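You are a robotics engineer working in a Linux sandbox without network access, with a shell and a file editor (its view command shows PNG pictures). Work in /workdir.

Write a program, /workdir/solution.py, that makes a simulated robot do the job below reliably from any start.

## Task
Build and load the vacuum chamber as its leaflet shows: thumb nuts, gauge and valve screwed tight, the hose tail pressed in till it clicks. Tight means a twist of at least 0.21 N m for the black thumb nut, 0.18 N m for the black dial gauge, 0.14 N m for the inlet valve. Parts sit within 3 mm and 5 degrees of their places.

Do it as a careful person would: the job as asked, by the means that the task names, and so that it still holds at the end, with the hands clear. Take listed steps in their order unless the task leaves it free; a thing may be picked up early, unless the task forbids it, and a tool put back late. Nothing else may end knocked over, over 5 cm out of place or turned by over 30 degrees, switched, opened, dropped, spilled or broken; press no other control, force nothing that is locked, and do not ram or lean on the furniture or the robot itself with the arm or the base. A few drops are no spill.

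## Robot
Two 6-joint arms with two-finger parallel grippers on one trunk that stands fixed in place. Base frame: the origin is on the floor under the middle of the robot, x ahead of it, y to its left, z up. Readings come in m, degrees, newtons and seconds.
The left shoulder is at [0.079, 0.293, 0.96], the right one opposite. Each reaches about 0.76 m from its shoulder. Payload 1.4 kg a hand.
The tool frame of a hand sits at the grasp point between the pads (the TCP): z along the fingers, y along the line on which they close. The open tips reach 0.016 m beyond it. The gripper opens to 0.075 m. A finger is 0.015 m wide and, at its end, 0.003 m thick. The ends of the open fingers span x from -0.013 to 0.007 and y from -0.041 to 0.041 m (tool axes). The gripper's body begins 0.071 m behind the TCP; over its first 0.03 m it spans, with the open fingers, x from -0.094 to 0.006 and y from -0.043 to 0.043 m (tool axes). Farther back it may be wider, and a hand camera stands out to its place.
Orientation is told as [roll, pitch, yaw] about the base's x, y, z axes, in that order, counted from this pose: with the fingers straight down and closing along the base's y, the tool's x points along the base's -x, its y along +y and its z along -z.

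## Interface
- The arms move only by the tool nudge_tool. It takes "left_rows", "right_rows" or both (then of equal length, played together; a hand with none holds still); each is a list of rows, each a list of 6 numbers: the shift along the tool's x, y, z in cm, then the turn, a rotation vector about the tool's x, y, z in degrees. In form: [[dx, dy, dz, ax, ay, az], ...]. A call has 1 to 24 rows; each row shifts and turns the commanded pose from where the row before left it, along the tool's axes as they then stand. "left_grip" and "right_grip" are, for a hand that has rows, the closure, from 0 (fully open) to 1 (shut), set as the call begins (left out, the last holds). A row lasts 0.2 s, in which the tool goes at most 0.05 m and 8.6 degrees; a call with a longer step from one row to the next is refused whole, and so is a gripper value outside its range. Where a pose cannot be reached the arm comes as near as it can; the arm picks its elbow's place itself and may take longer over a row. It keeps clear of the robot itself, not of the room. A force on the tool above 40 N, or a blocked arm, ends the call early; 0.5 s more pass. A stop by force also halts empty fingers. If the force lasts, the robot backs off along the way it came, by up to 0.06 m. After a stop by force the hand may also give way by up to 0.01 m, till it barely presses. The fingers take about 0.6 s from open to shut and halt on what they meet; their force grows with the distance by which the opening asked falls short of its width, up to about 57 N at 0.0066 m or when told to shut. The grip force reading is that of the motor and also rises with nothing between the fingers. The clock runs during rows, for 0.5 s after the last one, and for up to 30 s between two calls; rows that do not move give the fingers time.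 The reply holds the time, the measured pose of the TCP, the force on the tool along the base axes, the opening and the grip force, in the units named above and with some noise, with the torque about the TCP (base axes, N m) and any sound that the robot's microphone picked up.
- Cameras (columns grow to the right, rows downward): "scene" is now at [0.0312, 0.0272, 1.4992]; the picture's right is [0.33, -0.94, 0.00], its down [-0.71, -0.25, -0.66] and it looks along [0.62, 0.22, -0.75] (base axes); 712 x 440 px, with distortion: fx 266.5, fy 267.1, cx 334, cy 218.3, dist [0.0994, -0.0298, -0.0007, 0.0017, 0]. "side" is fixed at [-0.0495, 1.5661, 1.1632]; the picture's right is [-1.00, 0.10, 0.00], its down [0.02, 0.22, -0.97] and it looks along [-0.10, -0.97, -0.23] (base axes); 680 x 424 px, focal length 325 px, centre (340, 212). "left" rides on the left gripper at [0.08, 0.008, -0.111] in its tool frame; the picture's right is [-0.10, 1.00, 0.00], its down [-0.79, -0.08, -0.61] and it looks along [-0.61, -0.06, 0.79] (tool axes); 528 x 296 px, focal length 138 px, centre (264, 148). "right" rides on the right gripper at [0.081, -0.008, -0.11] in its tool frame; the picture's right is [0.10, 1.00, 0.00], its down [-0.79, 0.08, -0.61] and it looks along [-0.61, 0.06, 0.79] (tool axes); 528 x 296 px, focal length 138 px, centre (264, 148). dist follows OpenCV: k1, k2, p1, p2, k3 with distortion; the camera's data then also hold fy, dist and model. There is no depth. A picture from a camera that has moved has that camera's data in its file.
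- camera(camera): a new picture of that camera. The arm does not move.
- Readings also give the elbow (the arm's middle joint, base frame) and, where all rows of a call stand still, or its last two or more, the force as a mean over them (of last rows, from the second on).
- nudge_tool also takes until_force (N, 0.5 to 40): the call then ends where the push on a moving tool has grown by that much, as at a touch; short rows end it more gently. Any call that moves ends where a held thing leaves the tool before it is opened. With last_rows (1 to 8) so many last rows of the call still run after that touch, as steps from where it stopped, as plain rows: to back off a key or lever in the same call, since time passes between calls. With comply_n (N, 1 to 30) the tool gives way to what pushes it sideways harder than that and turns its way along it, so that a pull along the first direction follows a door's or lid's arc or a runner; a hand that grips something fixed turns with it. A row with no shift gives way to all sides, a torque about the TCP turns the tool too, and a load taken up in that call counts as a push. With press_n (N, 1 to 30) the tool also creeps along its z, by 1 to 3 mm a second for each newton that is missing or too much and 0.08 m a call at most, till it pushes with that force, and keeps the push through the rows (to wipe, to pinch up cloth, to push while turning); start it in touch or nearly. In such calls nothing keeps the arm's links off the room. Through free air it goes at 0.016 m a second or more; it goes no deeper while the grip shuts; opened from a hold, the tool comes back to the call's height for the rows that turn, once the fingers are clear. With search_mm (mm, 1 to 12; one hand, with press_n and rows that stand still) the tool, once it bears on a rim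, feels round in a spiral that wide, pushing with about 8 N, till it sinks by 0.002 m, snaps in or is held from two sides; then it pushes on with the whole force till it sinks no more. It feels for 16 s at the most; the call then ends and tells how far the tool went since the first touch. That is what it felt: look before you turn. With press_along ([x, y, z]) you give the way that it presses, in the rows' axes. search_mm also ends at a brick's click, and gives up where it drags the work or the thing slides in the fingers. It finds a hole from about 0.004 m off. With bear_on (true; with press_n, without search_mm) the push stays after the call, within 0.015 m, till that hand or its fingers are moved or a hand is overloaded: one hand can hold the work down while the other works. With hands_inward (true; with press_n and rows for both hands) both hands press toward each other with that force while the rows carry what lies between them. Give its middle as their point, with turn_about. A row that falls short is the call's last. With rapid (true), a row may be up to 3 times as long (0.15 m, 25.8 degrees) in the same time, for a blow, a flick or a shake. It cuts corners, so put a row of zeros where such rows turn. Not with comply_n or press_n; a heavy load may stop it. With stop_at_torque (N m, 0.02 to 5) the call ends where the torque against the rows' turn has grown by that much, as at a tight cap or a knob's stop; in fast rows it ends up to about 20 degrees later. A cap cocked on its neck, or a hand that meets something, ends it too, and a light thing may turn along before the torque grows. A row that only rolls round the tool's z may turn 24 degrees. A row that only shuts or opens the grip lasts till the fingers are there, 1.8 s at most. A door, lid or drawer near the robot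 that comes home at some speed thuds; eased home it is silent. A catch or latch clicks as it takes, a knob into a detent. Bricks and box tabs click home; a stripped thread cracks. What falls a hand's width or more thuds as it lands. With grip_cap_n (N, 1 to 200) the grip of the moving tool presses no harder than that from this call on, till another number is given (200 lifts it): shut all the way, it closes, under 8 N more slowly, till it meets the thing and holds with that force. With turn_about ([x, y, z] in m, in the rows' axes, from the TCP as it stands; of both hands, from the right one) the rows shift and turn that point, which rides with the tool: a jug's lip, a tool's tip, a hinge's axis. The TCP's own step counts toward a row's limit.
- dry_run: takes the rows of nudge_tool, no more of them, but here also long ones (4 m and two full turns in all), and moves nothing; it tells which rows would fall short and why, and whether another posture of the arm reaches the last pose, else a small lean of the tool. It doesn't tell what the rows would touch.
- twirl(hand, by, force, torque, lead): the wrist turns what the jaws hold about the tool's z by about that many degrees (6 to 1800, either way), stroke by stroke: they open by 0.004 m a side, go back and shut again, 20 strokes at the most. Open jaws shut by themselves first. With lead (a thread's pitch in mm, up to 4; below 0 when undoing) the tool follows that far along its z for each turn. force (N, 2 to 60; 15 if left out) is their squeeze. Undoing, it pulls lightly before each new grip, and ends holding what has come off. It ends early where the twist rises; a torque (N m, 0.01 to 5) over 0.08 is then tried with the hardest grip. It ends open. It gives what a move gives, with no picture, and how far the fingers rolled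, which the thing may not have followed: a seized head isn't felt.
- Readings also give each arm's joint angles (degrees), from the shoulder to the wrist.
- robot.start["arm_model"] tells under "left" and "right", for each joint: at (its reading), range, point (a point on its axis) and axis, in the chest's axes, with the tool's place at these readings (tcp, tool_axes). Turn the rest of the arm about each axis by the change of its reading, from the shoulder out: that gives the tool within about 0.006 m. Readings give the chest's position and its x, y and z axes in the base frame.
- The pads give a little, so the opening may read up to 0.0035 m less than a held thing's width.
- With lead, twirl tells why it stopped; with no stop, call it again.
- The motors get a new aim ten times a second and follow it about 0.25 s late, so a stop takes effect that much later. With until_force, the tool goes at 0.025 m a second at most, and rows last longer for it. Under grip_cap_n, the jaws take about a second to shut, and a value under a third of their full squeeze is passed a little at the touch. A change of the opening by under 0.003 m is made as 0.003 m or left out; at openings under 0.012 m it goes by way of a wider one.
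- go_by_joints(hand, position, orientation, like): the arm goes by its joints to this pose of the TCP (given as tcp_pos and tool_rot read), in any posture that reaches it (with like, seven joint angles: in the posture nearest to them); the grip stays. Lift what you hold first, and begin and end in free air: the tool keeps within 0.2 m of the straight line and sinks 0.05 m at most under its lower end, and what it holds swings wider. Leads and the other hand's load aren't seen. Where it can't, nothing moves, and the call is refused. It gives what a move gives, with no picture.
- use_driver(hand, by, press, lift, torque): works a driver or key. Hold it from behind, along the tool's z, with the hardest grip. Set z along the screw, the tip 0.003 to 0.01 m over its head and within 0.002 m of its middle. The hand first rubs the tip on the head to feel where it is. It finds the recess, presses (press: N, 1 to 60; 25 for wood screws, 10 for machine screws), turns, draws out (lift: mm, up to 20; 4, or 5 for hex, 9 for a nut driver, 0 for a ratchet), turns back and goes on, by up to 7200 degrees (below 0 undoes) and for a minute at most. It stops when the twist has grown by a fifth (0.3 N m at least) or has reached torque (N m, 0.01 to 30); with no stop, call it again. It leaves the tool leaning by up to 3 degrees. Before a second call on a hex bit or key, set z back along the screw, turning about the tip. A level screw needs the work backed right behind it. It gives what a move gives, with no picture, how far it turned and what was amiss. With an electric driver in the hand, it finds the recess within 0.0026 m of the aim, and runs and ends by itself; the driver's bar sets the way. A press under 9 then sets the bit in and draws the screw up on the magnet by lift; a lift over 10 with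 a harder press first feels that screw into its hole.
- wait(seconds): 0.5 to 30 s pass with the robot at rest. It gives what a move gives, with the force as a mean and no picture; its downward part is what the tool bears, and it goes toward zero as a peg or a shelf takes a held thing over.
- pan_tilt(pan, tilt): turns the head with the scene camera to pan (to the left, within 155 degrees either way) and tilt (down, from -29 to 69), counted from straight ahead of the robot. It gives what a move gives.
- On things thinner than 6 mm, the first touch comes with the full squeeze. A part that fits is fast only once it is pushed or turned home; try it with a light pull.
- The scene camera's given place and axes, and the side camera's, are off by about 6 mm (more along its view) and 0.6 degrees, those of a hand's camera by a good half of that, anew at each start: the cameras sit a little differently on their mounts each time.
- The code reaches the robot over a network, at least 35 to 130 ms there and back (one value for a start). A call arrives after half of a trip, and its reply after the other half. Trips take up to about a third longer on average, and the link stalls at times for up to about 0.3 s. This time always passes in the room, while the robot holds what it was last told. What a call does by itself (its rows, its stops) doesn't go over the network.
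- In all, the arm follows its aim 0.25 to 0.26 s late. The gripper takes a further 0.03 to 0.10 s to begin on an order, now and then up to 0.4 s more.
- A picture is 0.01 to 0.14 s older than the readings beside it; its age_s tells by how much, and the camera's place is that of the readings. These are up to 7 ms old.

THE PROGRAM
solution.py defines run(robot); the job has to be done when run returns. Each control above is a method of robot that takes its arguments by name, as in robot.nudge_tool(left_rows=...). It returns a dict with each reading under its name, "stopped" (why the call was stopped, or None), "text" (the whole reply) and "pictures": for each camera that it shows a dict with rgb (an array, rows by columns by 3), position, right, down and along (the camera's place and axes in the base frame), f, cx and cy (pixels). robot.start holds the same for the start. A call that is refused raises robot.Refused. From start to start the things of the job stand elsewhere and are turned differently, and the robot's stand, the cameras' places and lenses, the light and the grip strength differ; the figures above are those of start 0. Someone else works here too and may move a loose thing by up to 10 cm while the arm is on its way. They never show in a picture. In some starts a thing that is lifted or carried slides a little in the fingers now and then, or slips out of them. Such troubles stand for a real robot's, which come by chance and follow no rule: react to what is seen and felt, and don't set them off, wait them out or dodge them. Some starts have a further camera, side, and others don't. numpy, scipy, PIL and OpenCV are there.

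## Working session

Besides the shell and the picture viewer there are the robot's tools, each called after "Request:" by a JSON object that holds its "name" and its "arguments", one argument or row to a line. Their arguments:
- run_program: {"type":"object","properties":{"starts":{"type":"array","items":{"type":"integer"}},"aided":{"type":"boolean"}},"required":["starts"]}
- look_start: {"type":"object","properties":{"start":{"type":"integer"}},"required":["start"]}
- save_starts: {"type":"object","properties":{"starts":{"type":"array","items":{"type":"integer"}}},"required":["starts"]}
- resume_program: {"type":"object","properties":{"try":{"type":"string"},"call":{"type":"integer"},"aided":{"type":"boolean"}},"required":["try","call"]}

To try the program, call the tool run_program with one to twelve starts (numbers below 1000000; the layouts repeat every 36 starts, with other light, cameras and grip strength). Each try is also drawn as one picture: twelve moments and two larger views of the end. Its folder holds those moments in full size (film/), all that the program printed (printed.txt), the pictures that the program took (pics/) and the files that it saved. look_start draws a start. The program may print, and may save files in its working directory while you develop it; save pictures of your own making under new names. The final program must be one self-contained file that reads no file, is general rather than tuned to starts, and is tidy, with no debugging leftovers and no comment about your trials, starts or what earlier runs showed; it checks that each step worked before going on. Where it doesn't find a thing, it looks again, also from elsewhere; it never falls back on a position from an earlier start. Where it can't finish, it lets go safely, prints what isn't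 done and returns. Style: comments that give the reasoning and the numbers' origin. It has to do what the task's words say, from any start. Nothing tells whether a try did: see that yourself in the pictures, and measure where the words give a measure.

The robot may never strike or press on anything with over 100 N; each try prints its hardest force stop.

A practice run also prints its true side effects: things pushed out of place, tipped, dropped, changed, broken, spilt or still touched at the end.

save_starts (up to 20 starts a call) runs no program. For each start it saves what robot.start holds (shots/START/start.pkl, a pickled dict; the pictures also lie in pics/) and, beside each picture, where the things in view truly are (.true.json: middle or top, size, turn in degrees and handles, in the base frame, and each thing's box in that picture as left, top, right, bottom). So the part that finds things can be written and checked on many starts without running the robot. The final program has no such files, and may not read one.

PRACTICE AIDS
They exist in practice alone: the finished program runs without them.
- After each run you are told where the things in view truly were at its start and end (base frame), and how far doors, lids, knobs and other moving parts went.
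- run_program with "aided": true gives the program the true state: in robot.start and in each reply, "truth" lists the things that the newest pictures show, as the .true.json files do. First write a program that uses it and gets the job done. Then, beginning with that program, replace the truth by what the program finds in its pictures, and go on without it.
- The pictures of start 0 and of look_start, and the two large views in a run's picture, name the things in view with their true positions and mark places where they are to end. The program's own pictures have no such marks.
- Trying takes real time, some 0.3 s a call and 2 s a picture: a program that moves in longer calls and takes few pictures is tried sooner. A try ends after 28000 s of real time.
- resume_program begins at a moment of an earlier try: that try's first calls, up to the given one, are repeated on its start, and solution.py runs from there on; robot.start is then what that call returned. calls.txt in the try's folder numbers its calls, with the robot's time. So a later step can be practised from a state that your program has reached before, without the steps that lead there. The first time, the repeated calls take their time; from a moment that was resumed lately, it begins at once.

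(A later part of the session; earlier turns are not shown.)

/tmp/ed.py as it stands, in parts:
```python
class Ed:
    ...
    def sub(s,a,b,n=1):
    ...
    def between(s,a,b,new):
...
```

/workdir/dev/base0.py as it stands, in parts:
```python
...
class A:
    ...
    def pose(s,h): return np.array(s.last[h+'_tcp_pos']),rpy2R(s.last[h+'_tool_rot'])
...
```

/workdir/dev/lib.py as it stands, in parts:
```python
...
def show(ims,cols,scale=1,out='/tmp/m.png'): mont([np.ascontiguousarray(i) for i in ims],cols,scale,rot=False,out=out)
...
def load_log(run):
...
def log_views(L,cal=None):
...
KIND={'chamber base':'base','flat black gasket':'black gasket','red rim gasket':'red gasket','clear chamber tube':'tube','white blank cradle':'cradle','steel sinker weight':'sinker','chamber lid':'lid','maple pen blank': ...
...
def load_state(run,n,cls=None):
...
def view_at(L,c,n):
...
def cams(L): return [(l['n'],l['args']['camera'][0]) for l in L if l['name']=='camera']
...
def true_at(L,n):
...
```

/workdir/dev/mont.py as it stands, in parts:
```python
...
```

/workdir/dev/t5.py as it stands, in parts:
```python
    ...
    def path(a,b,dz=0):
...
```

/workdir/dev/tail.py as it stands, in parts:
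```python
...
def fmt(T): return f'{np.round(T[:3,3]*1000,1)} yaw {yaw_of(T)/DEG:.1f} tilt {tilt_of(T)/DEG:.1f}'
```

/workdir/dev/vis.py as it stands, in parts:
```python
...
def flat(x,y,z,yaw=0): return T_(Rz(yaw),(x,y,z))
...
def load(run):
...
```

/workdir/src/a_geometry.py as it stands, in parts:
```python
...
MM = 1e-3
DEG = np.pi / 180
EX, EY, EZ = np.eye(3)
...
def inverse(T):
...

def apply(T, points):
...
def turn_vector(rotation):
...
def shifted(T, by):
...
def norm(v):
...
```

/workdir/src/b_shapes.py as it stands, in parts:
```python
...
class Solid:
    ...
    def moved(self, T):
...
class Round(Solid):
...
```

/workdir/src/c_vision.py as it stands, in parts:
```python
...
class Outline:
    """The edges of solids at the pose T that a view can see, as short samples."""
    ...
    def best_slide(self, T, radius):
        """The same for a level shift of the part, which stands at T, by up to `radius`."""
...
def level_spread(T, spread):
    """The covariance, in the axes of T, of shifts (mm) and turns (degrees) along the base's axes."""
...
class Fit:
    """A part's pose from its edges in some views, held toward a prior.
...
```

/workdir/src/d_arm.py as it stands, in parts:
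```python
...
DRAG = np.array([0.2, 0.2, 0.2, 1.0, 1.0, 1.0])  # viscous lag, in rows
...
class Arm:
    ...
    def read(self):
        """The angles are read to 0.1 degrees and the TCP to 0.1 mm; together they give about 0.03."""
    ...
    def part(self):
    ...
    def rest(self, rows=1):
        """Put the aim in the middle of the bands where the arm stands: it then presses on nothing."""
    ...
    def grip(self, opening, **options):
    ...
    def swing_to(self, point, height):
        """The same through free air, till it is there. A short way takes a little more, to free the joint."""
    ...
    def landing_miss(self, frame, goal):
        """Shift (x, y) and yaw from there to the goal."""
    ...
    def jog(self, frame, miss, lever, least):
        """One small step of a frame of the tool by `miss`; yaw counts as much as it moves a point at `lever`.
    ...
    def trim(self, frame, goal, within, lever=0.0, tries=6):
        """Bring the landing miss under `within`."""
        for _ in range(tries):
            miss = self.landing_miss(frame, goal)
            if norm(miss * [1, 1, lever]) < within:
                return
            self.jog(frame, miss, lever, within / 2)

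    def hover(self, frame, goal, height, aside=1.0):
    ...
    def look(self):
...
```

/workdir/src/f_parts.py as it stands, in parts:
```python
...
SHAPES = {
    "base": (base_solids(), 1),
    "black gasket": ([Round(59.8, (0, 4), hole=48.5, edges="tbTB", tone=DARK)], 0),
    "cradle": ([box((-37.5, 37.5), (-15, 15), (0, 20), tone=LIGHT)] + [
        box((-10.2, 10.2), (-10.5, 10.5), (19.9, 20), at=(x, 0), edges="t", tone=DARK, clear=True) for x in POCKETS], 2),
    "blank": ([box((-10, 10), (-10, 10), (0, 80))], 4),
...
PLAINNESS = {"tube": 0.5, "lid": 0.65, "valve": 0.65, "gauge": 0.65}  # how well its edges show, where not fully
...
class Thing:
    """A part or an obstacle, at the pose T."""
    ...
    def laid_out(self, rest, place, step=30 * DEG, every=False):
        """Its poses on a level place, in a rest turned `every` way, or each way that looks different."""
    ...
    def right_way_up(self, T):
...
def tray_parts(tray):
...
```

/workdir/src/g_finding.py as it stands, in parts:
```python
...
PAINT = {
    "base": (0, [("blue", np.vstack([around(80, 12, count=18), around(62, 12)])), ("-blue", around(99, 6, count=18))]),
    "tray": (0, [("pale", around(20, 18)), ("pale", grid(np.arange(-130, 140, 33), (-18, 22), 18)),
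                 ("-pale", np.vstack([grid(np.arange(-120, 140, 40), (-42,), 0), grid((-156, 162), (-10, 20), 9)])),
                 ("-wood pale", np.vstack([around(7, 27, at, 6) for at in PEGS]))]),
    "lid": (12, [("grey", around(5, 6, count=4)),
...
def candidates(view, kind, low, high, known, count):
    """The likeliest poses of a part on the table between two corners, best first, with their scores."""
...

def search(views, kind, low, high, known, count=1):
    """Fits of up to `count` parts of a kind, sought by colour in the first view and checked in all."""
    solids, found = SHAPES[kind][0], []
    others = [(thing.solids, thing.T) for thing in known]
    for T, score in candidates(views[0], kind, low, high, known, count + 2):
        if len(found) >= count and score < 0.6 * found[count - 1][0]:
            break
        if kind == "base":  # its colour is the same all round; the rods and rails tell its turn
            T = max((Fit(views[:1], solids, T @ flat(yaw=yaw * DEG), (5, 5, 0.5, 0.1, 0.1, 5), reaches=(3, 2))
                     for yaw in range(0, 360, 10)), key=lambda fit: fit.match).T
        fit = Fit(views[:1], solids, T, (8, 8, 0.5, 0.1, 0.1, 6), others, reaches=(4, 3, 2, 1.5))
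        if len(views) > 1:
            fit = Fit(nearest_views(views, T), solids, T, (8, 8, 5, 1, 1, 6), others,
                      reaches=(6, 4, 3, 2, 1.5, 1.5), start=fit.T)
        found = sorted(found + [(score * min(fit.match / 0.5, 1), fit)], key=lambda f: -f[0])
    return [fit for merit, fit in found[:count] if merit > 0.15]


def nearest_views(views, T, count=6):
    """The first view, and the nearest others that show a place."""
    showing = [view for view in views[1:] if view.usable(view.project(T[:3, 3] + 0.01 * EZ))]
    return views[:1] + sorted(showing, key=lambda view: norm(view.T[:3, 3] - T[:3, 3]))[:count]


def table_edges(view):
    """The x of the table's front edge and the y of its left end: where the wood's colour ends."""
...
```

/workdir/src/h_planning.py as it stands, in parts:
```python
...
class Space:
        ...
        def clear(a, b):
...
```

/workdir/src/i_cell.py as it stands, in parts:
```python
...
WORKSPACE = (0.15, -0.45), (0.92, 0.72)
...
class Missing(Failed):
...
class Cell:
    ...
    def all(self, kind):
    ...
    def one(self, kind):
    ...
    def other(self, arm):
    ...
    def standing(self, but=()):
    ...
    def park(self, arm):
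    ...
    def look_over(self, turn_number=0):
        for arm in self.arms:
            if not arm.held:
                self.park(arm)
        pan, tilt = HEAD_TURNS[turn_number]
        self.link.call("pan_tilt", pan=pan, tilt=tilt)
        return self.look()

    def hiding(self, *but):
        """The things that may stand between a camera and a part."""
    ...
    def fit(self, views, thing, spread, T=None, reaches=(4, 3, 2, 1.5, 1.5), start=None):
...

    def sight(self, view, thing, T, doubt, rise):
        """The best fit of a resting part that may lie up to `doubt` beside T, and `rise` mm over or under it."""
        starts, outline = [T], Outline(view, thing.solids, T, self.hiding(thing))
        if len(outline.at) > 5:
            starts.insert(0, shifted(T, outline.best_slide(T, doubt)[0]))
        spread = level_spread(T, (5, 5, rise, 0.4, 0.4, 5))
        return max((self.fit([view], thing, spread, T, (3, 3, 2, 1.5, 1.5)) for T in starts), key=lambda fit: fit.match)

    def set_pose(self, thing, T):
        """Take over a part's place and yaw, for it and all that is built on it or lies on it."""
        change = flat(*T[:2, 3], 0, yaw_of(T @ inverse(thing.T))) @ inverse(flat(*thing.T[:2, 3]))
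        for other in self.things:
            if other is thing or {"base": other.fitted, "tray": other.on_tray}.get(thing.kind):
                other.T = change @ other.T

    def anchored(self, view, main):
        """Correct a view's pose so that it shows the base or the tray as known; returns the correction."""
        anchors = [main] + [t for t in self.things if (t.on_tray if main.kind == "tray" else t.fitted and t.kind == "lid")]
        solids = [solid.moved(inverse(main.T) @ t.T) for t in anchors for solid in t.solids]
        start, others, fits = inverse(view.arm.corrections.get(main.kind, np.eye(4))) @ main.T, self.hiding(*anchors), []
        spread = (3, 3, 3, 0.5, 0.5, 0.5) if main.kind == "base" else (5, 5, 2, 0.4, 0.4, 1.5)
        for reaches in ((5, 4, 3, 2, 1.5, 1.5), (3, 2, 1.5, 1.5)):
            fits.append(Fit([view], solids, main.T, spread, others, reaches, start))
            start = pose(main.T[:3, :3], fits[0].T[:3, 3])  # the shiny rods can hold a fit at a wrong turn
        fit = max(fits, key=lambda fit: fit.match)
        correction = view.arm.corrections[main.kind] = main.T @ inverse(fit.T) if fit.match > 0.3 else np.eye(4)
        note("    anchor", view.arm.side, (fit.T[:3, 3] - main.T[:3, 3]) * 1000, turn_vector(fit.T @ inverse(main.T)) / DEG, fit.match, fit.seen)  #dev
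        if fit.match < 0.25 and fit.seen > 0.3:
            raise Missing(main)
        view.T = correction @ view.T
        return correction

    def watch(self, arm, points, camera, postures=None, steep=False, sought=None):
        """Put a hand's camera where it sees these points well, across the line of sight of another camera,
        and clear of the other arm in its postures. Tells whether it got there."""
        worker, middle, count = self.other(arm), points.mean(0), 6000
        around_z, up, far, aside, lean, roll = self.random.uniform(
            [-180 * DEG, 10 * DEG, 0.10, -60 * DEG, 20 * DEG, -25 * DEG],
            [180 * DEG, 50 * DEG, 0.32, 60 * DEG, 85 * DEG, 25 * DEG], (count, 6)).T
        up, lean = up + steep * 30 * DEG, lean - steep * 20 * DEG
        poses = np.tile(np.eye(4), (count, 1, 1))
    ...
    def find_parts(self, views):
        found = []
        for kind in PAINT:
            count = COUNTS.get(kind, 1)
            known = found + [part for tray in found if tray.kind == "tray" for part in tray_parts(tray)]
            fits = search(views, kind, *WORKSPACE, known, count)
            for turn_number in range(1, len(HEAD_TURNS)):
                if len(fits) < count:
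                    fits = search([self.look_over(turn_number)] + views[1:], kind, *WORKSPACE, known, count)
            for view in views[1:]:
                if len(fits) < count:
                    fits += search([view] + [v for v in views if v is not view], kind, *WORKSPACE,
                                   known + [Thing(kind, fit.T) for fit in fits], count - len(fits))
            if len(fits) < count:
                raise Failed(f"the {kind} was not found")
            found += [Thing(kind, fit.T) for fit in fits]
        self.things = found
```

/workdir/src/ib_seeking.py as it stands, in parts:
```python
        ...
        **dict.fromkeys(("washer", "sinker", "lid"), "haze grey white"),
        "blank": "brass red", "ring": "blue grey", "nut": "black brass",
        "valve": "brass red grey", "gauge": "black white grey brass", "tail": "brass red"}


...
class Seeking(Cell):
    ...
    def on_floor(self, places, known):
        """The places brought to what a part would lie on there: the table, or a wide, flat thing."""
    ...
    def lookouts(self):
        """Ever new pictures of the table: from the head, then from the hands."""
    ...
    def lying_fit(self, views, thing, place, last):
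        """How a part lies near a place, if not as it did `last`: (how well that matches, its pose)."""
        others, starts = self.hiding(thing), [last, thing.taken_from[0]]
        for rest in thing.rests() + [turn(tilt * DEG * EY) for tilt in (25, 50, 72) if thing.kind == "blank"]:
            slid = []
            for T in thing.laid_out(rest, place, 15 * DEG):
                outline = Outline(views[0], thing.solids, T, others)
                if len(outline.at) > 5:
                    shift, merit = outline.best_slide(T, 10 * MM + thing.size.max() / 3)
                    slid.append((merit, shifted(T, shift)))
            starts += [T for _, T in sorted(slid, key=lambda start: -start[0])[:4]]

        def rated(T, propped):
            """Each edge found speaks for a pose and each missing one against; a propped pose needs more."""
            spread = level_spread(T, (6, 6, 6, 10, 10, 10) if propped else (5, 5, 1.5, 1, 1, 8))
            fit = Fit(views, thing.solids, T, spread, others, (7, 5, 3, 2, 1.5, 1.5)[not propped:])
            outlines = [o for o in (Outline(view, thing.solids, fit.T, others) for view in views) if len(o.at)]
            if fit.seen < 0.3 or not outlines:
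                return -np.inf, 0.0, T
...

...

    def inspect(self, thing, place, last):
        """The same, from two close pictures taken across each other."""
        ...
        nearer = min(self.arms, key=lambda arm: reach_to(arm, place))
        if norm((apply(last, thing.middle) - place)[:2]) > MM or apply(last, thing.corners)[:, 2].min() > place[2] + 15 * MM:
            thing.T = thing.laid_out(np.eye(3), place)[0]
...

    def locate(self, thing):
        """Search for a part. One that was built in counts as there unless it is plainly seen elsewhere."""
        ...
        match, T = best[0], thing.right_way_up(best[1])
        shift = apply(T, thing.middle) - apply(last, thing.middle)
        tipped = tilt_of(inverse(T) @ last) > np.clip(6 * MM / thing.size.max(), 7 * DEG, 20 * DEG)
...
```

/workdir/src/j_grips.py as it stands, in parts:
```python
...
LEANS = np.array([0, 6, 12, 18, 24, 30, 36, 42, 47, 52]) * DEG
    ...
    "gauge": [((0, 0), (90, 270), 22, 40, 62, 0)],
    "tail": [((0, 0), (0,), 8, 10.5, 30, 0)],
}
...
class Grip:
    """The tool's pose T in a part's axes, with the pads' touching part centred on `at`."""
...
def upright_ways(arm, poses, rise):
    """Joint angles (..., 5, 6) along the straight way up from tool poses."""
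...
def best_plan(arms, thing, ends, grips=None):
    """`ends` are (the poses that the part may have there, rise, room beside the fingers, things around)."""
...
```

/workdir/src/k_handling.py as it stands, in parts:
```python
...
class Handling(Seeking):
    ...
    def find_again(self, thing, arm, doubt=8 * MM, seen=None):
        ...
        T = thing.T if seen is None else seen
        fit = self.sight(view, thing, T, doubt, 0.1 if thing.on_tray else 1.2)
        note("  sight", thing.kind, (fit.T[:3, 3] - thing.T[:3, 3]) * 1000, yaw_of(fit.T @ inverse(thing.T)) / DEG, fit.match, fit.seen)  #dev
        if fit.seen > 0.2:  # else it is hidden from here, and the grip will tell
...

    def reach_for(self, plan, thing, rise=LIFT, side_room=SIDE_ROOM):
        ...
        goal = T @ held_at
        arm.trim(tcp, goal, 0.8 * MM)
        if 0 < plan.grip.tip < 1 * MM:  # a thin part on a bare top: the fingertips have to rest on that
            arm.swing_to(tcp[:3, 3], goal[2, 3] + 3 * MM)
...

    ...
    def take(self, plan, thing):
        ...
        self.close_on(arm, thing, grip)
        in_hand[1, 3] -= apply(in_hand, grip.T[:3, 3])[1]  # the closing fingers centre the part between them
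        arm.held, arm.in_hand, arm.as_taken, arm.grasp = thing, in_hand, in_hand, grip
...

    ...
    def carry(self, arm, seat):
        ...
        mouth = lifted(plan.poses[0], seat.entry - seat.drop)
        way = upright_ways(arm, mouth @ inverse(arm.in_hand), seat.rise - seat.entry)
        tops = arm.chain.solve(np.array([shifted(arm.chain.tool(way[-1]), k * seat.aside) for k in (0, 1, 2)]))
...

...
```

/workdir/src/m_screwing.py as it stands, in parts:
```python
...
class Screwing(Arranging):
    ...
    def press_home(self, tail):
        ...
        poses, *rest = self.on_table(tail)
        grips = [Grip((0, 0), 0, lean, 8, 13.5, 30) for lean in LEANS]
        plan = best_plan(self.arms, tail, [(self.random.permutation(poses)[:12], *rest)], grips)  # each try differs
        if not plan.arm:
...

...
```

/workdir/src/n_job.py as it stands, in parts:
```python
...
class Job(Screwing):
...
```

```bash
cd /workdir && cat > /tmp/e.py <<'E'
exec(open('dev/ed.py').read())
with Ed('src/k_handling.py') as e:
    e.sub("way = upright_ways(arm, mouth @ inverse(arm.in_hand), seat.rise - seat.entry)","way = upright_ways(arm, mouth @ plan.grip.T, seat.rise - seat.entry)")
    e.sub("""        fit = self.sight(view, thing, T, doubt, 0.1 if thing.on_tray else 1.2)
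""","""        fit = self.sight(view, thing, T, doubt, *((0.1, 0.2) if thing.on_tray else (1.2, 5)))
""")
    e.sub("""        arm.trim(tcp, goal, 0.8 * MM)
""","""        arm.trim(tcp, goal, 0.8 * MM, 25 * MM * (thing.kind == "blank"))  # its pocket keeps a blank from turning
""")
    e.sub("""        in_hand[1, 3] -= apply(in_hand""","""        if thing.on_tray:  # a strained hand would jam the part in its pocket
            arm.rest()
        in_hand[1, 3] -= apply(in_hand""")
with Ed('src/i_cell.py') as e:
    e.between("    def sight(self","    def set_pose",'''    def sight(self, view, thing, T, doubt, rise, yaw):
        """The best fit of a resting part that may lie up to `doubt` beside T, `rise` mm higher and `yaw` degrees round."""
        starts, outline = [T], Outline(view, thing.solids, T, self.hiding(thing))
        if len(outline.at) > 5:
            starts.insert(0, shifted(T, outline.best_slide(T, doubt)[0]))
        spread = level_spread(T, (5, 5, rise, 0.4, 0.4, yaw))
        return max((self.fit([view], thing, spread, T, (3, 3, 2, 1.5, 1.5)) for T in starts), key=lambda fit: fit.match)

''')
with Ed('src/j_grips.py') as e:
    e.sub('"tail": [((0, 0), (0,), 8, 10.5, 30, 0)],','"tail": [((0, 0), (0,), 8, 13.5, 30, 0)],')
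with Ed('src/m_screwing.py') as e:
    e.sub("""        grips = [Grip((0, 0), 0, lean, 8, 13.5, 30) for lean in LEANS]
        plan = best_plan(self.arms, tail, [(self.random.permutation(poses)[:12], *rest)], grips)  # each try differs""",
"""        plan = best_plan(self.arms, tail, [(self.random.permutation(poses)[:12], *rest)])  # each try differs""")
with Ed('src/d_arm.py') as e:
    e.sub('''        """Bring the landing miss under `within`."""
        for _ in range(tries):
            miss = self.landing_miss(frame, goal)
            if norm(miss * [1, 1, lever]) < within:
                return
            self.jog(frame, miss, lever, within / 2)
''','''        """Bring the landing miss under `within`, and keep clear of the goal's height meanwhile."""
        for _ in range(tries):
            if norm(self.landing_miss(frame, goal) * [1, 1, lever]) < within:
                return
            if (self.tool @ frame - goal)[2, 3] < 2.5 * MM:  # the wrist lowers the tool as it steps inward
                self.swing_to(frame[:3, 3], goal[2, 3] + 5 * MM)
            self.jog(frame, self.landing_miss(frame, goal), lever, within / 2)
''')
E
python /tmp/e.py && cat dev/ed.py | head -20 && cat src/e_calibration.py | sed -n 1,156p | grep -n "def \|class " ; cat dev/tail.py | head -70
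```

```text
class Ed:
    def __init__(s,f): s.f='/workdir/'+f; s.s=open(s.f).read()
    def __enter__(s): return s
    def __exit__(s,t,*a):
        if t is None: open(s.f,'w').write(s.s)
    def sub(s,a,b,n=1):
        assert s.s.count(a)==n,(s.s.count(a),a); s.s=s.s.replace(a,b)
    def between(s,a,b,new):
        i=s.s.index(a); j=s.s.index(b,i) if b else len(s.s); s.s=s.s[:i]+new+s.s[j:]
8:def features(view):
28:def shared_features(views):
39:def ray_gaps(a, b, pixels_a, pixels_b, limit):
57:def finger_sighting(arm, views):
71:class Calibration:
78:    def __init__(self, arms, views):
92:    def level(self, things, heights):
103:    def place(self, x):
121:    def equations(self, limit, reach):
137:    def improve(self, limit, reach=None):
import pickle, time, traceback, base64, zlib, io
np.set_printoptions(precision=2,suppress=True,linewidth=200)
LOG=[]; NOTES=[]; STATE=None; CALLS=[0]; T0=time.time()
def _slim(r):
    r={k:v for k,v in r.items() if k not in('arm_model',) and not (k=='text' and len(LOG)==0)}
    if r.get('pictures'): r['pictures']={c:{k:v for k,v in p.items() if k!='rgb'} for c,p in r['pictures'].items()}
    return r
def _call(self,name,**arguments):
    if not LOG: LOG.append(dict(name='start',n=CALLS[0],args={},reply=_slim(self.robot.start)))
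    try: reply=getattr(self.robot,name)(**arguments)
    except self.robot.Refused as refusal:
        CALLS[0]+=1; note('REFUSED',name,str(refusal)[:200]); raise Failed(f"{name} was refused: {refusal}") from None
    CALLS[0]+=1; LOG.append(dict(name=name,n=CALLS[0],args=arguments,reply=_slim(reply),wall=time.time()-T0))
    extra=[l for l in reply.get('text','').split('\n') if l and not l.startswith(('clock','left_','right_','chest','head','left joints','right joints'))]
    if extra and name!='camera': note('   ~',' | '.join(extra)[:400])
    self.readings.update(reply); self.sounds+=str(reply.get('heard') or ''); return reply
Link.call=_call
def note(*a):
    NOTES.append(f'{CALLS[0]:4d} '+' '.join(f'{x:.2f}' if isinstance(x,float) else str(x) for x in a))
    with open('notes.txt','a') as f: f.write(NOTES[-1]+'\n')
def save_log(): pickle.dump(LOG,open('log.pkl','wb')); pickle.dump(SNAPS,open('snaps.pkl','wb'))
def guarded(f):
    def run(robot):
        try: f(robot)
        except Exception: note(traceback.format_exc()); print(traceback.format_exc()[-700:])
        finally: note('wall',time.time()-T0,'cpu',time.process_time()); save_log()
    return run
ARM_DEFAULTS={"grasp":None,"corrections":{},"astray":False}
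def dump(cell):
    d={k:v for k,v in cell.__dict__.items() if k not in('link','arms','things','survey_views','first_views','all_fits') and isinstance(v,(int,float,str,list,dict,tuple,np.ndarray,type(None)))}
    ix=lambda t: None if t is None else cell.things.index(t)
    return dict(cell=d,n=CALLS[0],readings=_slim(cell.link.readings),things=[{k:v for k,v in t.__dict__.items() if k not in('solids','body','corners','bounds','symmetry','middle','size')} for t in cell.things],
        arms=[{**{k:v for k,v in a.__dict__.items() if k not in('link','chain','as_read','held','grasp')},'root':a.chain.root,'held':ix(a.held),'grasp':getattr(a,'grasp',None) and a.grasp.__dict__} for a in cell.arms])
def checkpoint(cell,label=''):
    pickle.dump(dump(cell),open(f'state_{CALLS[0]}.pkl','wb')); note('CHECKPOINT',label,'wall',round(time.time()-T0),'clock',cell.link.readings.get('clock'))
SNAPS=[]
def snapshot(cell,seat,eyes):
    d=copy.deepcopy({k:v for k,v in dump(cell).items() if k!='readings'}); d['readings']={}
    d['seat']={**{k:copy.deepcopy(v) for k,v in seat.__dict__.items() if k not in('target','eyes')},'kind':seat.target.kind,'T':seat.target.T.copy(),'eyes':[a.side for a in eyes]}; SNAPS.append(d)
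def undump(cls,robot,d):
    cell=cls.__new__(cls); cell.__dict__.update(d['cell']); cell.link=Link(robot); cell.link.readings={**d['readings'],**cell.link.readings}; CALLS[0]=d['n']; cell.things=[]; cell.arms=[]; cell.random=np.random.default_rng(0)
    for t in d['things']: cell.things.append(Thing(t['kind'],t['T'])); cell.things[-1].__dict__.update(t)
    for a in d['arms']:
        a=dict(a); arm=Arm.__new__(Arm); arm.link=cell.link; arm.chain=Chain(a['side']); arm.as_read=Chain(a['side']); arm.chain.root=a.pop('root'); arm.__dict__.update(copy.deepcopy(ARM_DEFAULTS)); arm.__dict__.update(a)
        arm.held=None if a['held'] is None else cell.things[a['held']]
        if a['grasp']: arm.grasp=Grip.__new__(Grip); arm.grasp.__dict__.update(a['grasp'])
        cell.arms.append(arm)
    return cell
def restore(cls,robot):
    return undump(cls,robot,pickle.loads(zlib.decompress(base64.b64decode(STATE)))) if STATE else None
def fmt(T): return f'{np.round(T[:3,3]*1000,1)} yaw {yaw_of(T)/DEG:.1f} tilt {tilt_of(T)/DEG:.1f}'
```

```bash
cd /workdir && cat > dev/sv.py <<'E'
"""survey views of the 037 runs, calibrated, with the truth"""
exec(open('/workdir/dev/lib.py').read())
def survey_of(run):
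    L=load_log(run); n=min(int(f.split('_')[-1][:-4]) for f in glob.glob(f'/workdir/runs/{run}/state_*.pkl')); c=load_state(run,n)
    for a in c.arms: a.held=None
    V=[view_at(L,c,k) for k,_ in cams(L)[:15]]; tr={}
    for v in V:
        for k,ts in true_at(L,v.n).items():
            if len(ts)>len(tr.get(k,[])): tr[k]=[flat(*t['centre'][:2],t['foot_top_z'][0],t['yaw']*DEG)@flat(0,-.0125*(k=='lid'),0) for t in ts]
    return L,c,V,tr
E
cat > /tmp/a.py <<'E'
exec(open('/workdir/dev/sv.py').read())
ims=[]
for s in (0,1,7,8,10,15,17):
    L,c,V,tr=survey_of(f'037_start{s}')
    known=[Thing(k,T) for k in ('base','lid','red gasket','black gasket','cradle','sinker') for T in tr[k]]+[c.one('tray')]+tray_parts(c.one('tray'))
    others=[(t.solids,t.T) for t in known]; solids=SHAPES['tube'][0]
    print(s,'true',tr['tube'][0][:2,3])
    for T,score in candidates(V[0],'tube',*WORKSPACE,known,4):
        f1=Fit(V[:1],solids,T,(8,8,.5,.1,.1,6),others,reaches=(4,3,2,1.5))
        vs=nearest_views(V,T); f=Fit(vs,solids,T,(8,8,5,1,1,6),others,reaches=(6,4,3,2,1.5,1.5),start=f1.T)
        print('   ',T[:2,3],round(score,2),round(f1.match,2),round(f.match,2),len(vs),f.T[:2,3])
    if s==17: ims=[V[0].rgb,np.dstack([V[0].shares['haze'],V[0].shares['grey'],V[0].shares['white']]).__mul__(255).astype(np.uint8)]
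show(ims,2)
E
rm -f /tmp/m.png; python /tmp/a.py
```

```text
0 true [0.61 0.3 ]
    [0.61 0.3 ] 0.61 0.68 0.59 7 [0.61 0.3 ]
    [ 0.53 -0.1 ] 0.46 0.18 0.09 7 [ 0.53 -0.1 ]
    [0.65 0.31] 0.45 0.21 0.59 7 [0.61 0.3 ]
    [0.57 0.28] 0.45 0.23 0.1 7 [0.59 0.28]
1 true [0.5  0.31]
    [0.49 0.31] 0.67 0.58 0.54 7 [0.5  0.31]
    [0.53 0.32] 0.63 0.19 0.54 7 [0.5  0.31]
    [0.15 0.49] 0.48 0.05 0.07 4 [0.14 0.49]
    [0.46 0.28] 0.44 0.09 0.08 7 [0.46 0.27]
7 true [0.66 0.34]
    [0.66 0.34] 0.7 0.72 0.67 7 [0.66 0.34]
    [0.7  0.36] 0.54 0.16 0.67 7 [0.66 0.34]
    [ 0.57 -0.11] 0.46 0.23 0.1 7 [ 0.58 -0.12]
    [0.62 0.32] 0.44 0.16 0.17 7 [0.63 0.33]
8 true [0.67 0.27]
    [0.68 0.28] 0.75 0.66 0.64 7 [0.67 0.28]
    [0.73 0.29] 0.65 0.19 0.12 7 [0.71 0.29]
    [0.64 0.26] 0.55 0.67 0.64 7 [0.67 0.28]
    [0.77 0.07] 0.4 0.25 0.22 7 [0.78 0.06]
10 true [0.62 0.32]
    [0.62 0.32] 0.7 0.65 0.64 7 [0.63 0.32]
    [0.67 0.34] 0.58 0.2 0.64 7 [0.63 0.32]
    [ 0.53 -0.15] 0.56 0.1 0.11 7 [ 0.52 -0.15]
    [0.59 0.29] 0.47 0.1 0.1 7 [0.6 0.3]
15 true [0.63 0.39]
    [0.64 0.4 ] 0.75 0.62 0.55 7 [0.63 0.39]
    [0.61 0.37] 0.56 0.18 0.6 7 [0.63 0.39]
    [0.69 0.41] 0.52 0.09 0.08 7 [0.69 0.41]
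    [ 0.47 -0.08] 0.47 0.24 0.14 7 [ 0.48 -0.09]
17 true [0.63 0.19]
    [ 0.5  -0.29] 0.49 0.14 0.1 7 [ 0.51 -0.3 ]
    [0.22 0.35] 0.36 0.11 0.06 6 [0.21 0.35]
    [0.63 0.19] 0.36 0.58 0.62 7 [0.63 0.19]
    [0.2  0.53] 0.34 0.2 0.12 4 [0.21 0.53]
```

View /tmp/m.png

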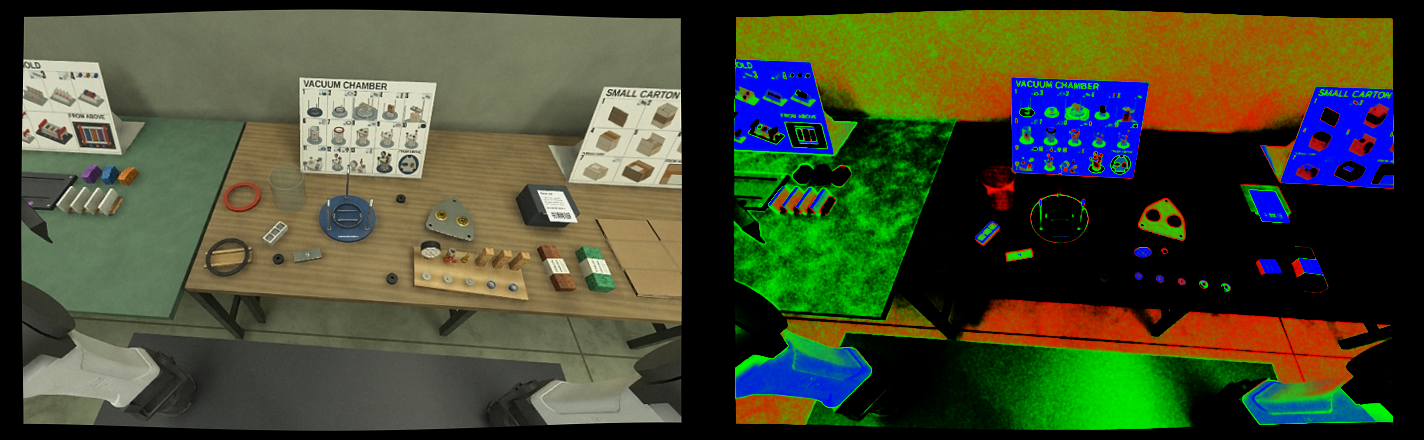

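```bash
cd /workdir && cat > /tmp/e.py <<'E'
exec(open('dev/ed.py').read())
with Ed('src/g_finding.py') as e:
    e.between("def search(views","def nearest_views",'''def search(views, kind, low, high, known, count=1):
    """Fits of up to `count` parts of a kind, sought by colour in the first view and checked by their edges in all."""
    solids, found = SHAPES[kind][0], []
    others = [(thing.solids, thing.T) for thing in known]
    for T, score in candidates(views[0], kind, low, high, known, count + 12):
        if len(found) >= count and score < 0.8 * found[count - 1][0]:
            break
        if kind == "base":  # its colour is the same all round; the rods and rails tell its turn
            T = max((Fit(views[:1], solids, T @ flat(yaw=yaw * DEG), (5, 5, 0.5, 0.1, 0.1, 5), reaches=(3, 2))
                     for yaw in range(0, 360, 10)), key=lambda fit: fit.match).T
        fit = Fit(views[:1], solids, T, (8, 8, 0.5, 0.1, 0.1, 6), others, reaches=(4, 3, 2, 1.5))
        fit = Fit(nearest_views(views, T), solids, T, (8, 8, 5, 1, 1, 6), others, (6, 4, 3, 2, 1.5, 1.5), fit.T)
        note("  candidate", kind, fit.T[:3, 3] * 1000, score, fit.match)  #dev
        if fit.match > 0.3 and all(norm((fit.T - other.T)[:3, 3]) > 20 * MM for _, other in found):
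            found = sorted(found + [(score * fit.match, fit)], key=lambda f: -f[0])
    return [fit for merit, fit in found[:count] if merit > 0.15 * PLAINNESS.get(kind, 1)]


''')
with Ed('src/i_cell.py') as e:
    e.sub("""            self.park(arm)
        for arm in (None, *self.arms):
""","""            self.park(arm)
        self.take_stock(views)

    def take_stock(self, views):
        for arm in (None, *self.arms):
""")
    e.sub("""        found = []
        for kind in PAINT:
""","""        front, left_end = table_edges(views[0])
        found, table = [], ((front, WORKSPACE[0][1]), (WORKSPACE[1][0], left_end))
        for kind in PAINT:
""")
    e.sub("kind, *WORKSPACE,","kind, *table,",3)
E
python /tmp/e.py; cat >> dev/sv.py <<'E'
def stock(run):
    L,c0,V0,tr=survey_of(run); c=Job.__new__(Job); n=cams(L)[14][0]
    arms,V=log_views([l for l in L if l['n']<=n]); c.arms=list(arms.values()); c.gains={}; c.things=[]; c.link=c.arms[0].link; c.random=np.random.default_rng(0)
    for v,w in zip(V,V0): v.hands=w.hands
    c.look_over=lambda k=0:V[0]
    c.take_stock(V); return L,c,V,tr
E
cat > /tmp/a.py <<'E'
exec(open('/workdir/dev/sv.py').read())
import collections
N=[]
def note(*a): N.append(a)
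G=collections.defaultdict(lambda:([],[]))
for s in sys.argv[1:]:
    N.clear(); L,c,V,tr=stock(f'037_start{s}')
    print(s,round(c.front,3),round(c.left_end,3),[(t.kind[:5],round(min(norm((t.T-T)[:2,3]) for T in tr[t.kind])*1000)) for t in c.things if t.kind in tr and t.kind in PAINT])
    for a in N:
        if a[0]=='  candidate':
            ok=min(norm(a[2][:2]-t.T[:2,3]*1000) for t in c.all(a[1]))<10; G[a[1]][not ok].append((round(a[3],2),round(a[4],2)))
for k,(t,f) in G.items(): print(k,'true min',np.min(t,0),'false',len(f),sorted(map(lambda x:(float(x[0]),float(x[1])),f),key=lambda x:-x[1])[:3])
E
export OMP_NUM_THREADS=1; (python /tmp/a.py 0 1 7 8 > /tmp/o1 2>&1 &  python /tmp/a.py 10 15 17 > /tmp/o2 2>&1; wait); tail -15 /tmp/o1 /tmp/o2 2>/dev/null || (tail -n 15 /tmp/o1; tail -n 15 /tmp/o2)
```

```text
0 0.312 0.58 [('base', 4), ('lid', 5), ('red g', 7), ('black', 6), ('cradl', 5), ('sinke', 5), ('tube', 6), ('nut', 5), ('nut', 118), ('nut', 457)]
1 0.212 0.576 [('base', 1), ('lid', 1), ('red g', 1), ('black', 1), ('cradl', 1), ('sinke', 1), ('tube', 1), ('nut', 0), ('nut', 295), ('nut', 371)]
7 0.364 0.576 [('base', 3), ('lid', 3), ('red g', 3), ('black', 3), ('cradl', 2), ('sinke', 2), ('tube', 3), ('nut', 2), ('nut', 137), ('nut', 289)]
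8 0.364 0.58 [('base', 2), ('lid', 2), ('red g', 3), ('black', 3), ('cradl', 3), ('sinke', 2), ('tube', 3), ('nut', 281), ('nut', 274), ('nut', 2)]
base true min [0.94 0.8 ] false 0 []
tray true min [0.58 0.55] false 8 [(0.4, 0.53), (0.33, 0.5), (0.41, 0.45)]
lid true min [0.45 0.88] false 0 []
red gasket true min [0.92 0.91] false 0 []
black gasket true min [0.92 0.77] false 0 []
cradle true min [0.63 0.84] false 0 []
sinker true min [0.75 0.79] false 0 []
tube true min [0.45 0.53] false 27 [(0.34, 0.25), (0.36, 0.24), (0.39, 0.24)]
nut true min [0.56 0.8 ] false 4 [(0.37, 0.23), (0.47, 0.13), (0.39, 0.11)]
10 0.316 0.576 [('base', 3), ('lid', 1), ('red g', 3), ('black', 3), ('cradl', 3), ('sinke', 3), ('tube', 4), ('nut', 70), ('nut', 135), ('nut', 2)]
15 0.312 0.628 [('base', 3), ('lid', 2), ('red g', 3), ('black', 3), ('cradl', 3), ('sinke', 3), ('tube', 4), ('nut', 3), ('nut', 346), ('nut', 308)]
17 0.312 0.428 [('base', 1), ('lid', 2), ('red g', 2), ('black', 2), ('cradl', 2), ('sinke', 2), ('tube', 2), ('nut', 2), ('nut', 319), ('nut', 434)]
base true min [0.95 0.79] false 0 []
tray true min [0.68 0.72] false 0 []
lid true min [0.29 0.89] false 0 []
red gasket true min [0.94 0.88] false 0 []
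black gasket true min [0.94 0.89] false 0 []
cradle true min [0.53 0.82] false 0 []
sinker true min [0.63 0.78] false 0 []
tube true min [0.34 0.56] false 25 [(0.37, 0.22), (0.29, 0.22), (0.29, 0.22)]
nut true min [0.54 0.86] false 0 []
```

```bash
cd /workdir && cat > /tmp/e.py <<'E'
exec(open('dev/ed.py').read())
with Ed('src/g_finding.py') as e:
    e.sub("""    solids, found = SHAPES[kind][0], []
    others =""","""    sought, found = Thing(kind, np.eye(4)), []
    solids = joined(sought, tray_parts(sought) if kind == "tray" else [])
    others =""")
    e.sub("if fit.match > 0.3 and all(","if fit.match > 0.37 and all(")
    e.sub('''and checked by their edges in all."""''','''and checked by their edges in all.

    Even the tube matches by over 0.5, a chance place by 0.25 at the most.
    """''')
with Ed('src/f_parts.py') as e:
    e.s+='''

def joined(main, parts):
    """The solids of a thing and of the parts on it, in its own axes."""
    return [solid.moved(inverse(main.T) @ thing.T) for thing in (main, *parts) for solid in thing.solids]
'''
with Ed('src/i_cell.py') as e:
    e.between("    def anchored(self","    def watch",'''    def anchored(self, view, main):
        """Correct a view's pose so that it shows the base or the tray as known; returns the correction.

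        In their places they match by 0.5 to 0.95.
        """
        parts = [t for t in self.things if (t.on_tray if main.kind == "tray" else t.fitted and t.kind == "lid")]
        solids, others, fits = joined(main, parts), self.hiding(main, *parts), []
        start = inverse(view.arm.corrections.get(main.kind, np.eye(4))) @ main.T
        spread = (3, 3, 3, 0.5, 0.5, 0.5) if main.kind == "base" else (5, 5, 2, 0.4, 0.4, 1.5)
        for reaches in ((5, 4, 3, 2, 1.5, 1.5), (3, 2, 1.5, 1.5)):
            fits.append(Fit([view], solids, main.T, spread, others, reaches, start))
            start = pose(main.T[:3, :3], fits[0].T[:3, 3])  # the shiny rods can hold a fit at a wrong turn
        fit = max(fits, key=lambda fit: fit.match)
        correction = view.arm.corrections[main.kind] = main.T @ inverse(fit.T) if fit.match > 0.4 else np.eye(4)
        note("    anchor", view.arm.side, (fit.T[:3, 3] - main.T[:3, 3]) * 1000, turn_vector(fit.T @ inverse(main.T)) / DEG, fit.match, fit.seen)  #dev
        if fit.match < (0.33 if main.kind == "base" else 0.43) and fit.seen > 0.3:
            raise Missing(main)
        view.T = correction @ view.T
        return correction

''')
E
python /tmp/e.py; grep -n "def moved" -A6 src/b_shapes.py; cat > /tmp/a.py <<'E'
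exec(open('/workdir/dev/sv.py').read())
N=[]
def note(*a): N.append(a)
for s in sys.argv[1:]:
    N.clear(); L,c,V,tr=stock(f'037_start{s}')
    print(s,[(np.round(a[2][:2]).tolist(),round(float(a[3]),2),round(float(a[4]),2)) for a in N if a[0]=='  candidate' and a[1]=='tray'])
    known=[t for t in c.things if t.kind not in('tube','nut','battens','clutter')]; out=''
    for v in V:
        f=search([v]+[w for w in V if w is not v],'tube',(c.front,-.45),(.92,c.left_end),known)
        out+='-' if not f else 'Y' if norm((f[0].T-c.one('tube').T)[:2,3])<.01 else 'X'
    print('  ',out)
E
export OMP_NUM_THREADS=1; (python /tmp/a.py 0 1 7 8 > /tmp/o1 2>&1 &  python /tmp/a.py 10 15 17 > /tmp/o2 2>&1; wait); tail -n 15 /tmp/o1; tail -n 15 /tmp/o2
```

```text
29:    def moved(self, T):
30-        twin = copy.copy(self)
31-        twin.frame, twin.local = T @ self.frame, inverse(T @ self.frame)
32-        return twin
33-
34-    def curves(self, eye):
35-        """The wanted edges: t(op), b(ottom), s(ides); T and B are those of a hole."""
0 [([376.0, -184.0], 0.69, 0.82)]
   Y-YY-Y-YYY--YY-
1 [([311.0, -179.0], 0.7, 0.72), ([306.0, -235.0], 0.41, 0.45)]
   YYY--Y--Y--Y-Y-
7 [([426.0, -212.0], 0.58, 0.77), ([434.0, -265.0], 0.4, 0.28)]
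   YYYY-Y--Y---YY-
8 [([432.0, -177.0], 0.62, 0.79)]
   YYYYYY--Y---YY-
10 [([383.0, -193.0], 0.68, 0.77)]
   YYYY-Y--Y---Y--
15 [([356.0, -136.0], 0.7, 0.73)]
   YYYY-Y-YY------
17 [([364.0, -328.0], 0.69, 0.79)]
   Y-Y-YYYYYYY--Y-
```

```bash
cd /workdir && cat > dev/mv.py <<'E'
"""things that moved by themselves, and what the arm was doing"""
exec(open('/workdir/dev/lib.py').read())
import re
for d in sorted(glob.glob('/workdir/runs/'+sys.argv[1])):
    run=os.path.basename(d)
    try: L=pickle.load(open(d+'/log.pkl','rb'))
    except Exception: continue
    if 'reply' not in L[0] or not L[0]['reply'].get('truth'): continue
    N=[l for l in open(d+'/notes.txt') if re.search('PLAN|ASIDE|DRAG|CHECKPOINT|watch|CRANK',l)]
    last={}; st={}; out=[]
    for l in L:
        st.update(l['reply'])
        for t in l['reply'].get('truth') or []:
            k=t['name']; c=np.array(t['centre'])
            if k in last and t['tilt']<2 and KIND.get(k) not in('blank','washer','ring'):
                n0,c0,h0=last[k]; h=[norm(np.array(st[s+'_tcp_pos'])-c)*1000 for s in('left','right')]
                if norm((c-c0)[:2])>.02 and abs(c[2]-c0[2])<.003 and l['n']-n0<3 and min(h0)>75:
                    out.append(f"{l['n']} {KIND.get(k,k)} {np.round((c-c0)[:2]*1000)} hands {np.round(h0)}->{np.round(h)} | "+' '.join(([x for x in N if int(x.split()[0])<l['n']] or [''])[-1].split()[:4]))
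            last[k]=(l['n'],c,[norm(np.array(st[s+'_tcp_pos'])-c)*1000 for s in('left','right')])
    print(run,L[-1]['n'],*out[:3],sep='  ')
E
python dev/mv.py '03[3-7]_*'; sed -n '/def route/,$p' src/h_planning.py
```

```text
033_start1  294
033_start14  294
033_start16  299
033_start4  297
033_start6  305  83 nut [85. 19.] hands [505. 222.]->[525. 258.] | 77 CHECKPOINT shown gauge
033_start9  308  85 cradle [-62.  10.] hands [132. 424.]->[179. 418.] | 80 watch 5.33 True
034_start1  318
034_start14  1341  1341 nut [ -55. -122.] hands [518. 797.]->[598. 668.] | 1321 CHECKPOINT lined up  1341 nut [-58. 121.] hands [598. 668.]->[471. 767.] | 1321 CHECKPOINT lined up
034_start16  1539
034_start2  433
034_start3  313  0 nut [ 187. -167.] hands [452. 373.]->[669. 373.] |   1 nut [-187.  167.] hands [669. 373.]->[628. 373.] |   1 nut [ 187. -167.] hands [628. 373.]->[839. 373.] | 
034_start4  604
034_start6  1431  107 cradle [-70. -65.] hands [281. 413.]->[104. 330.] | 106 PLAN cradle left  1431 nut [116.  67.] hands [659. 526.]->[631. 622.] | 1413 PLAN tail right  1431 nut [-126.   46.] hands [631. 622.]->[550. 630.] | 1413 PLAN tail right
034_start9  1418  1418 nut [121. -59.] hands [487. 700.]->[575. 669.] | 1397 CHECKPOINT lined up  1418 nut [-123.  -54.] hands [575. 669.]->[591. 591.] | 1397 CHECKPOINT lined up
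035_start12  325
035_start20  459
035_start3  551  0 nut [ 187. -167.] hands [452. 373.]->[669. 373.] |   1 nut [-187.  167.] hands [669. 373.]->[452. 373.] |   1 nut [ 187. -167.] hands [452. 373.]->[669. 373.] | 
035_start6  450  49 base [-20.  -9.] hands [ 78. 710.]->[ 79. 695.] | 36 DRAG left 9.45
036_start0  600
036_start1  1676
036_start3  1488  0 nut [ 187. -167.] hands [452. 373.]->[669. 373.] |   1 nut [-187.  167.] hands [669. 373.]->[452. 373.] |   1 nut [ 187. -167.] hands [452. 373.]->[669. 373.] | 
036_start5  1714  1714 nut [  1. 113.] hands [662. 543.]->[557. 648.] | 1693 CHECKPOINT done tail  1714 nut [121. -58.] hands [557. 648.]->[648. 629.] | 1693 CHECKPOINT done tail
036_start6  1408  23 nut [-61.  -2.] hands [528. 648.]->[514. 638.] |   24 nut [61.  2.] hands [514. 638.]->[528. 662.] |   24 nut [-61.  -2.] hands [528. 662.]->[514. 669.] | 
036_start7  792
037_start0  945
037_start1  729
037_start10  1137
037_start15  443  343 tube [-54.  43.] hands [352. 450.]->[ 90. 474.] | 342 PLAN tube left
037_start17  808  48 tube [60. 46.] hands [224. 891.]->[ 97. 957.] | 36 ASIDE sinker left
037_start7  1086  984 nut [-283.  388.] hands [285. 758.]->[588. 993.] | 980 PLAN tail left  985 nut [-283.  388.] hands [284. 758.]->[593. 993.] | 980 PLAN tail left  986 nut [-283.  388.] hands [284. 758.]->[593. 993.] | 980 PLAN tail left
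037_start8  178
    def route(self, start, goal, opening, margin, least_x):
        """Joint angles from start to goal with `margin` all round; near its ends, with what these have."""
        ends = self.chain_points(np.array([start, goal]))
        at_ends = self.gaps(np.array([start, goal]), opening) - 1.5 * MM

        def clear(a, b):
            path = self.leg(a, b)
            points = self.chain_points(path)
            gone = norm(points[:, None] - ends).max(-1)
            wanted = np.minimum((at_ends + 0.15 * gone[..., None]).min(1), margin)
            return points[:, 0, 0].min() > min(least_x, *ends[:, 0, 0]) - 0.02 and np.all(self.gaps(path, opening) >= wanted)

        def taut(corners):
            for _ in range(24):  # cut corners, so that a load is carried no higher than it has to be
                k, (back, on) = random.integers(1, len(corners) - 1), random.uniform(0.15, 1, 2)
                cut = [corners[k] + share * (corners[k + way] - corners[k]) for way, share in ((-1, back), (1, on))]
                if clear(*cut):
                    corners[k:k + 1] = cut
            return np.vstack([self.leg(a, b) for a, b in zip(corners, corners[1:])])

        if clear(start, goal):
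            return self.leg(start, goal)
        random = np.random.default_rng(0)
        trees = [[start]], [[goal]]
        for attempt in range(240):
            tree, other = trees[attempt % 2], trees[1 - attempt % 2]
            branch = tree[0] if attempt < 40 else tree[random.integers(len(tree))]
            via = self.higher(branch[-1], other[0][0], random)
            if via is not None and clear(branch[-1], via):
                tree.append(branch + [via])
                for far_branch in sorted(other, key=lambda b: len(b) + norm(b[-1] - via))[:4]:
                    if clear(via, far_branch[-1]):
                        return taut((tree[-1] + far_branch[::-1])[::1 - 2 * (attempt % 2)])
        return None

    def chain_points(self, q):
        T = self.arm.chain.tool(q)
        return np.stack([T[..., :3, 3], T[..., :3, :3] @ np.array([0.087, 0, -0.119]) + T[..., :3, 3]], -2)

    def higher(self, q, toward, random):
        """A random posture above q; the hand tips outward where it has to, to get that high."""
        chain = self.arm.chain
        if random.random() < 0.4:
            q = q + random.uniform(0, 0.6) * (toward - q) + random.normal(0, 8 * DEG, 6)
        T = chain.tool(q)
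        out = unit((T[:3, 3] - chain.root) * [1, 1, 0])
        by = random.uniform(0.03, 0.2) * (EZ + np.r_[random.normal(0, 0.25, 2), 0] * (random.random() < 0.5))
        by -= random.uniform(0, 0.12) * out * (random.random() < 0.3)
        for tip in np.arange(0, 50, 10) * DEG:
            via = chain.solve(pose(turn(tip * np.cross(out, EZ)) @ T[:3, :3], T[:3, 3] + by))
            if self.arm.room(via) > 2 * DEG:
                return via
        return None
```

```bash
cd /workdir && cat > /tmp/e.py <<'E'
exec(open('dev/ed.py').read())
with Ed('src/ib_seeking.py') as e:
    e.sub('''        "blank": "brass red", "ring": "blue grey", "nut": "black brass",
''','''        "blank": "brass red", "ring": "blue grey", "nut": "black brass",
        "base": "blue grey white", "tube": "haze grey wood",
''')
    e.sub('''        def rated(T, propped):''','''        if thing.kind == "tray":  # its outline is the same either way round
            starts = [T for T in starts if T[:3, 0] @ last[:3, 0] > 0]

        def rated(T, propped):''')
    e.sub("""slid, key=lambda start: -start[0])[:4]]

        if thing""","""slid, key=lambda start: -start[0])[:4]]
        if thing""")
    e.between("    def locate(self","        shift = apply",'''    def best_find(self, thing):
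        """The same for the best of the places where a part may have got to."""
        last, lost_at = thing.T, self.on_floor(apply(thing.T, thing.middle), self.standing([thing]))
        best, tried, known = (0.0, last), [], self.things
        if thing.size[2] > 0.1:  # till so tall a thing is found, the hands keep out of wherever it may stand
            width, _, height = thing.size / MM
            self.things = known + [Thing("unknown", flat(*lost_at), [Round(width / 2 + 100, (0, height))])]
        sightings = (place for view in self.lookouts() for place in self.sightings(view, thing, lost_at))
        try:
            for place in itertools.chain([lost_at], sightings):
                if all(norm(place - other) > 10 * MM for other in tried):
                    best = max(best, self.inspect(thing, place, last), key=lambda found: found[0])
                    tried.append(place)
                    note("  inspected", thing.kind, place * 1000, best[0], fmt(best[1]))  #dev
                    if best[0] > 0.75 - 0.03 * len(tried) or len(tried) > 9:
                        break
        finally:
            self.things, thing.T = known, last
        return best[0], thing.right_way_up(best[1])

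    def locate(self, thing):
        """Search for a part. One that was built in counts as there unless it is plainly seen elsewhere."""
        last, (match, T) = thing.T, self.best_find(thing)
''')
    e.between("        if norm((apply(last, thing.middle) - place)[:2]) > MM","    def best_find",'''        elsewhere = norm((apply(last, thing.middle) - place)[:2]) > MM
        aloft = apply(last, thing.corners)[:, 2].min() > place[2] + 15 * MM
        thing.T = thing.laid_out(np.eye(3), place)[0] if elsewhere or aloft else last  # to be kept clear of
        for arm in (nearer, nearer, self.other(nearer), self.other(nearer)):
            if len(views) < 2:
                self.park(self.other(arm))
                if self.watch(arm, points, views[0].T if views else pose(at=place + EX), steep=True, sought=thing):
                    views.append(self.look(arm))
        return self.lying_fit(views, thing, place, last) if views else (0.0, last)

''')
E
sed -n '/def inspect/,/def locate/p' src/ib_seeking.py | head -5 >/dev/null; echo
```

```text
(no output)
```

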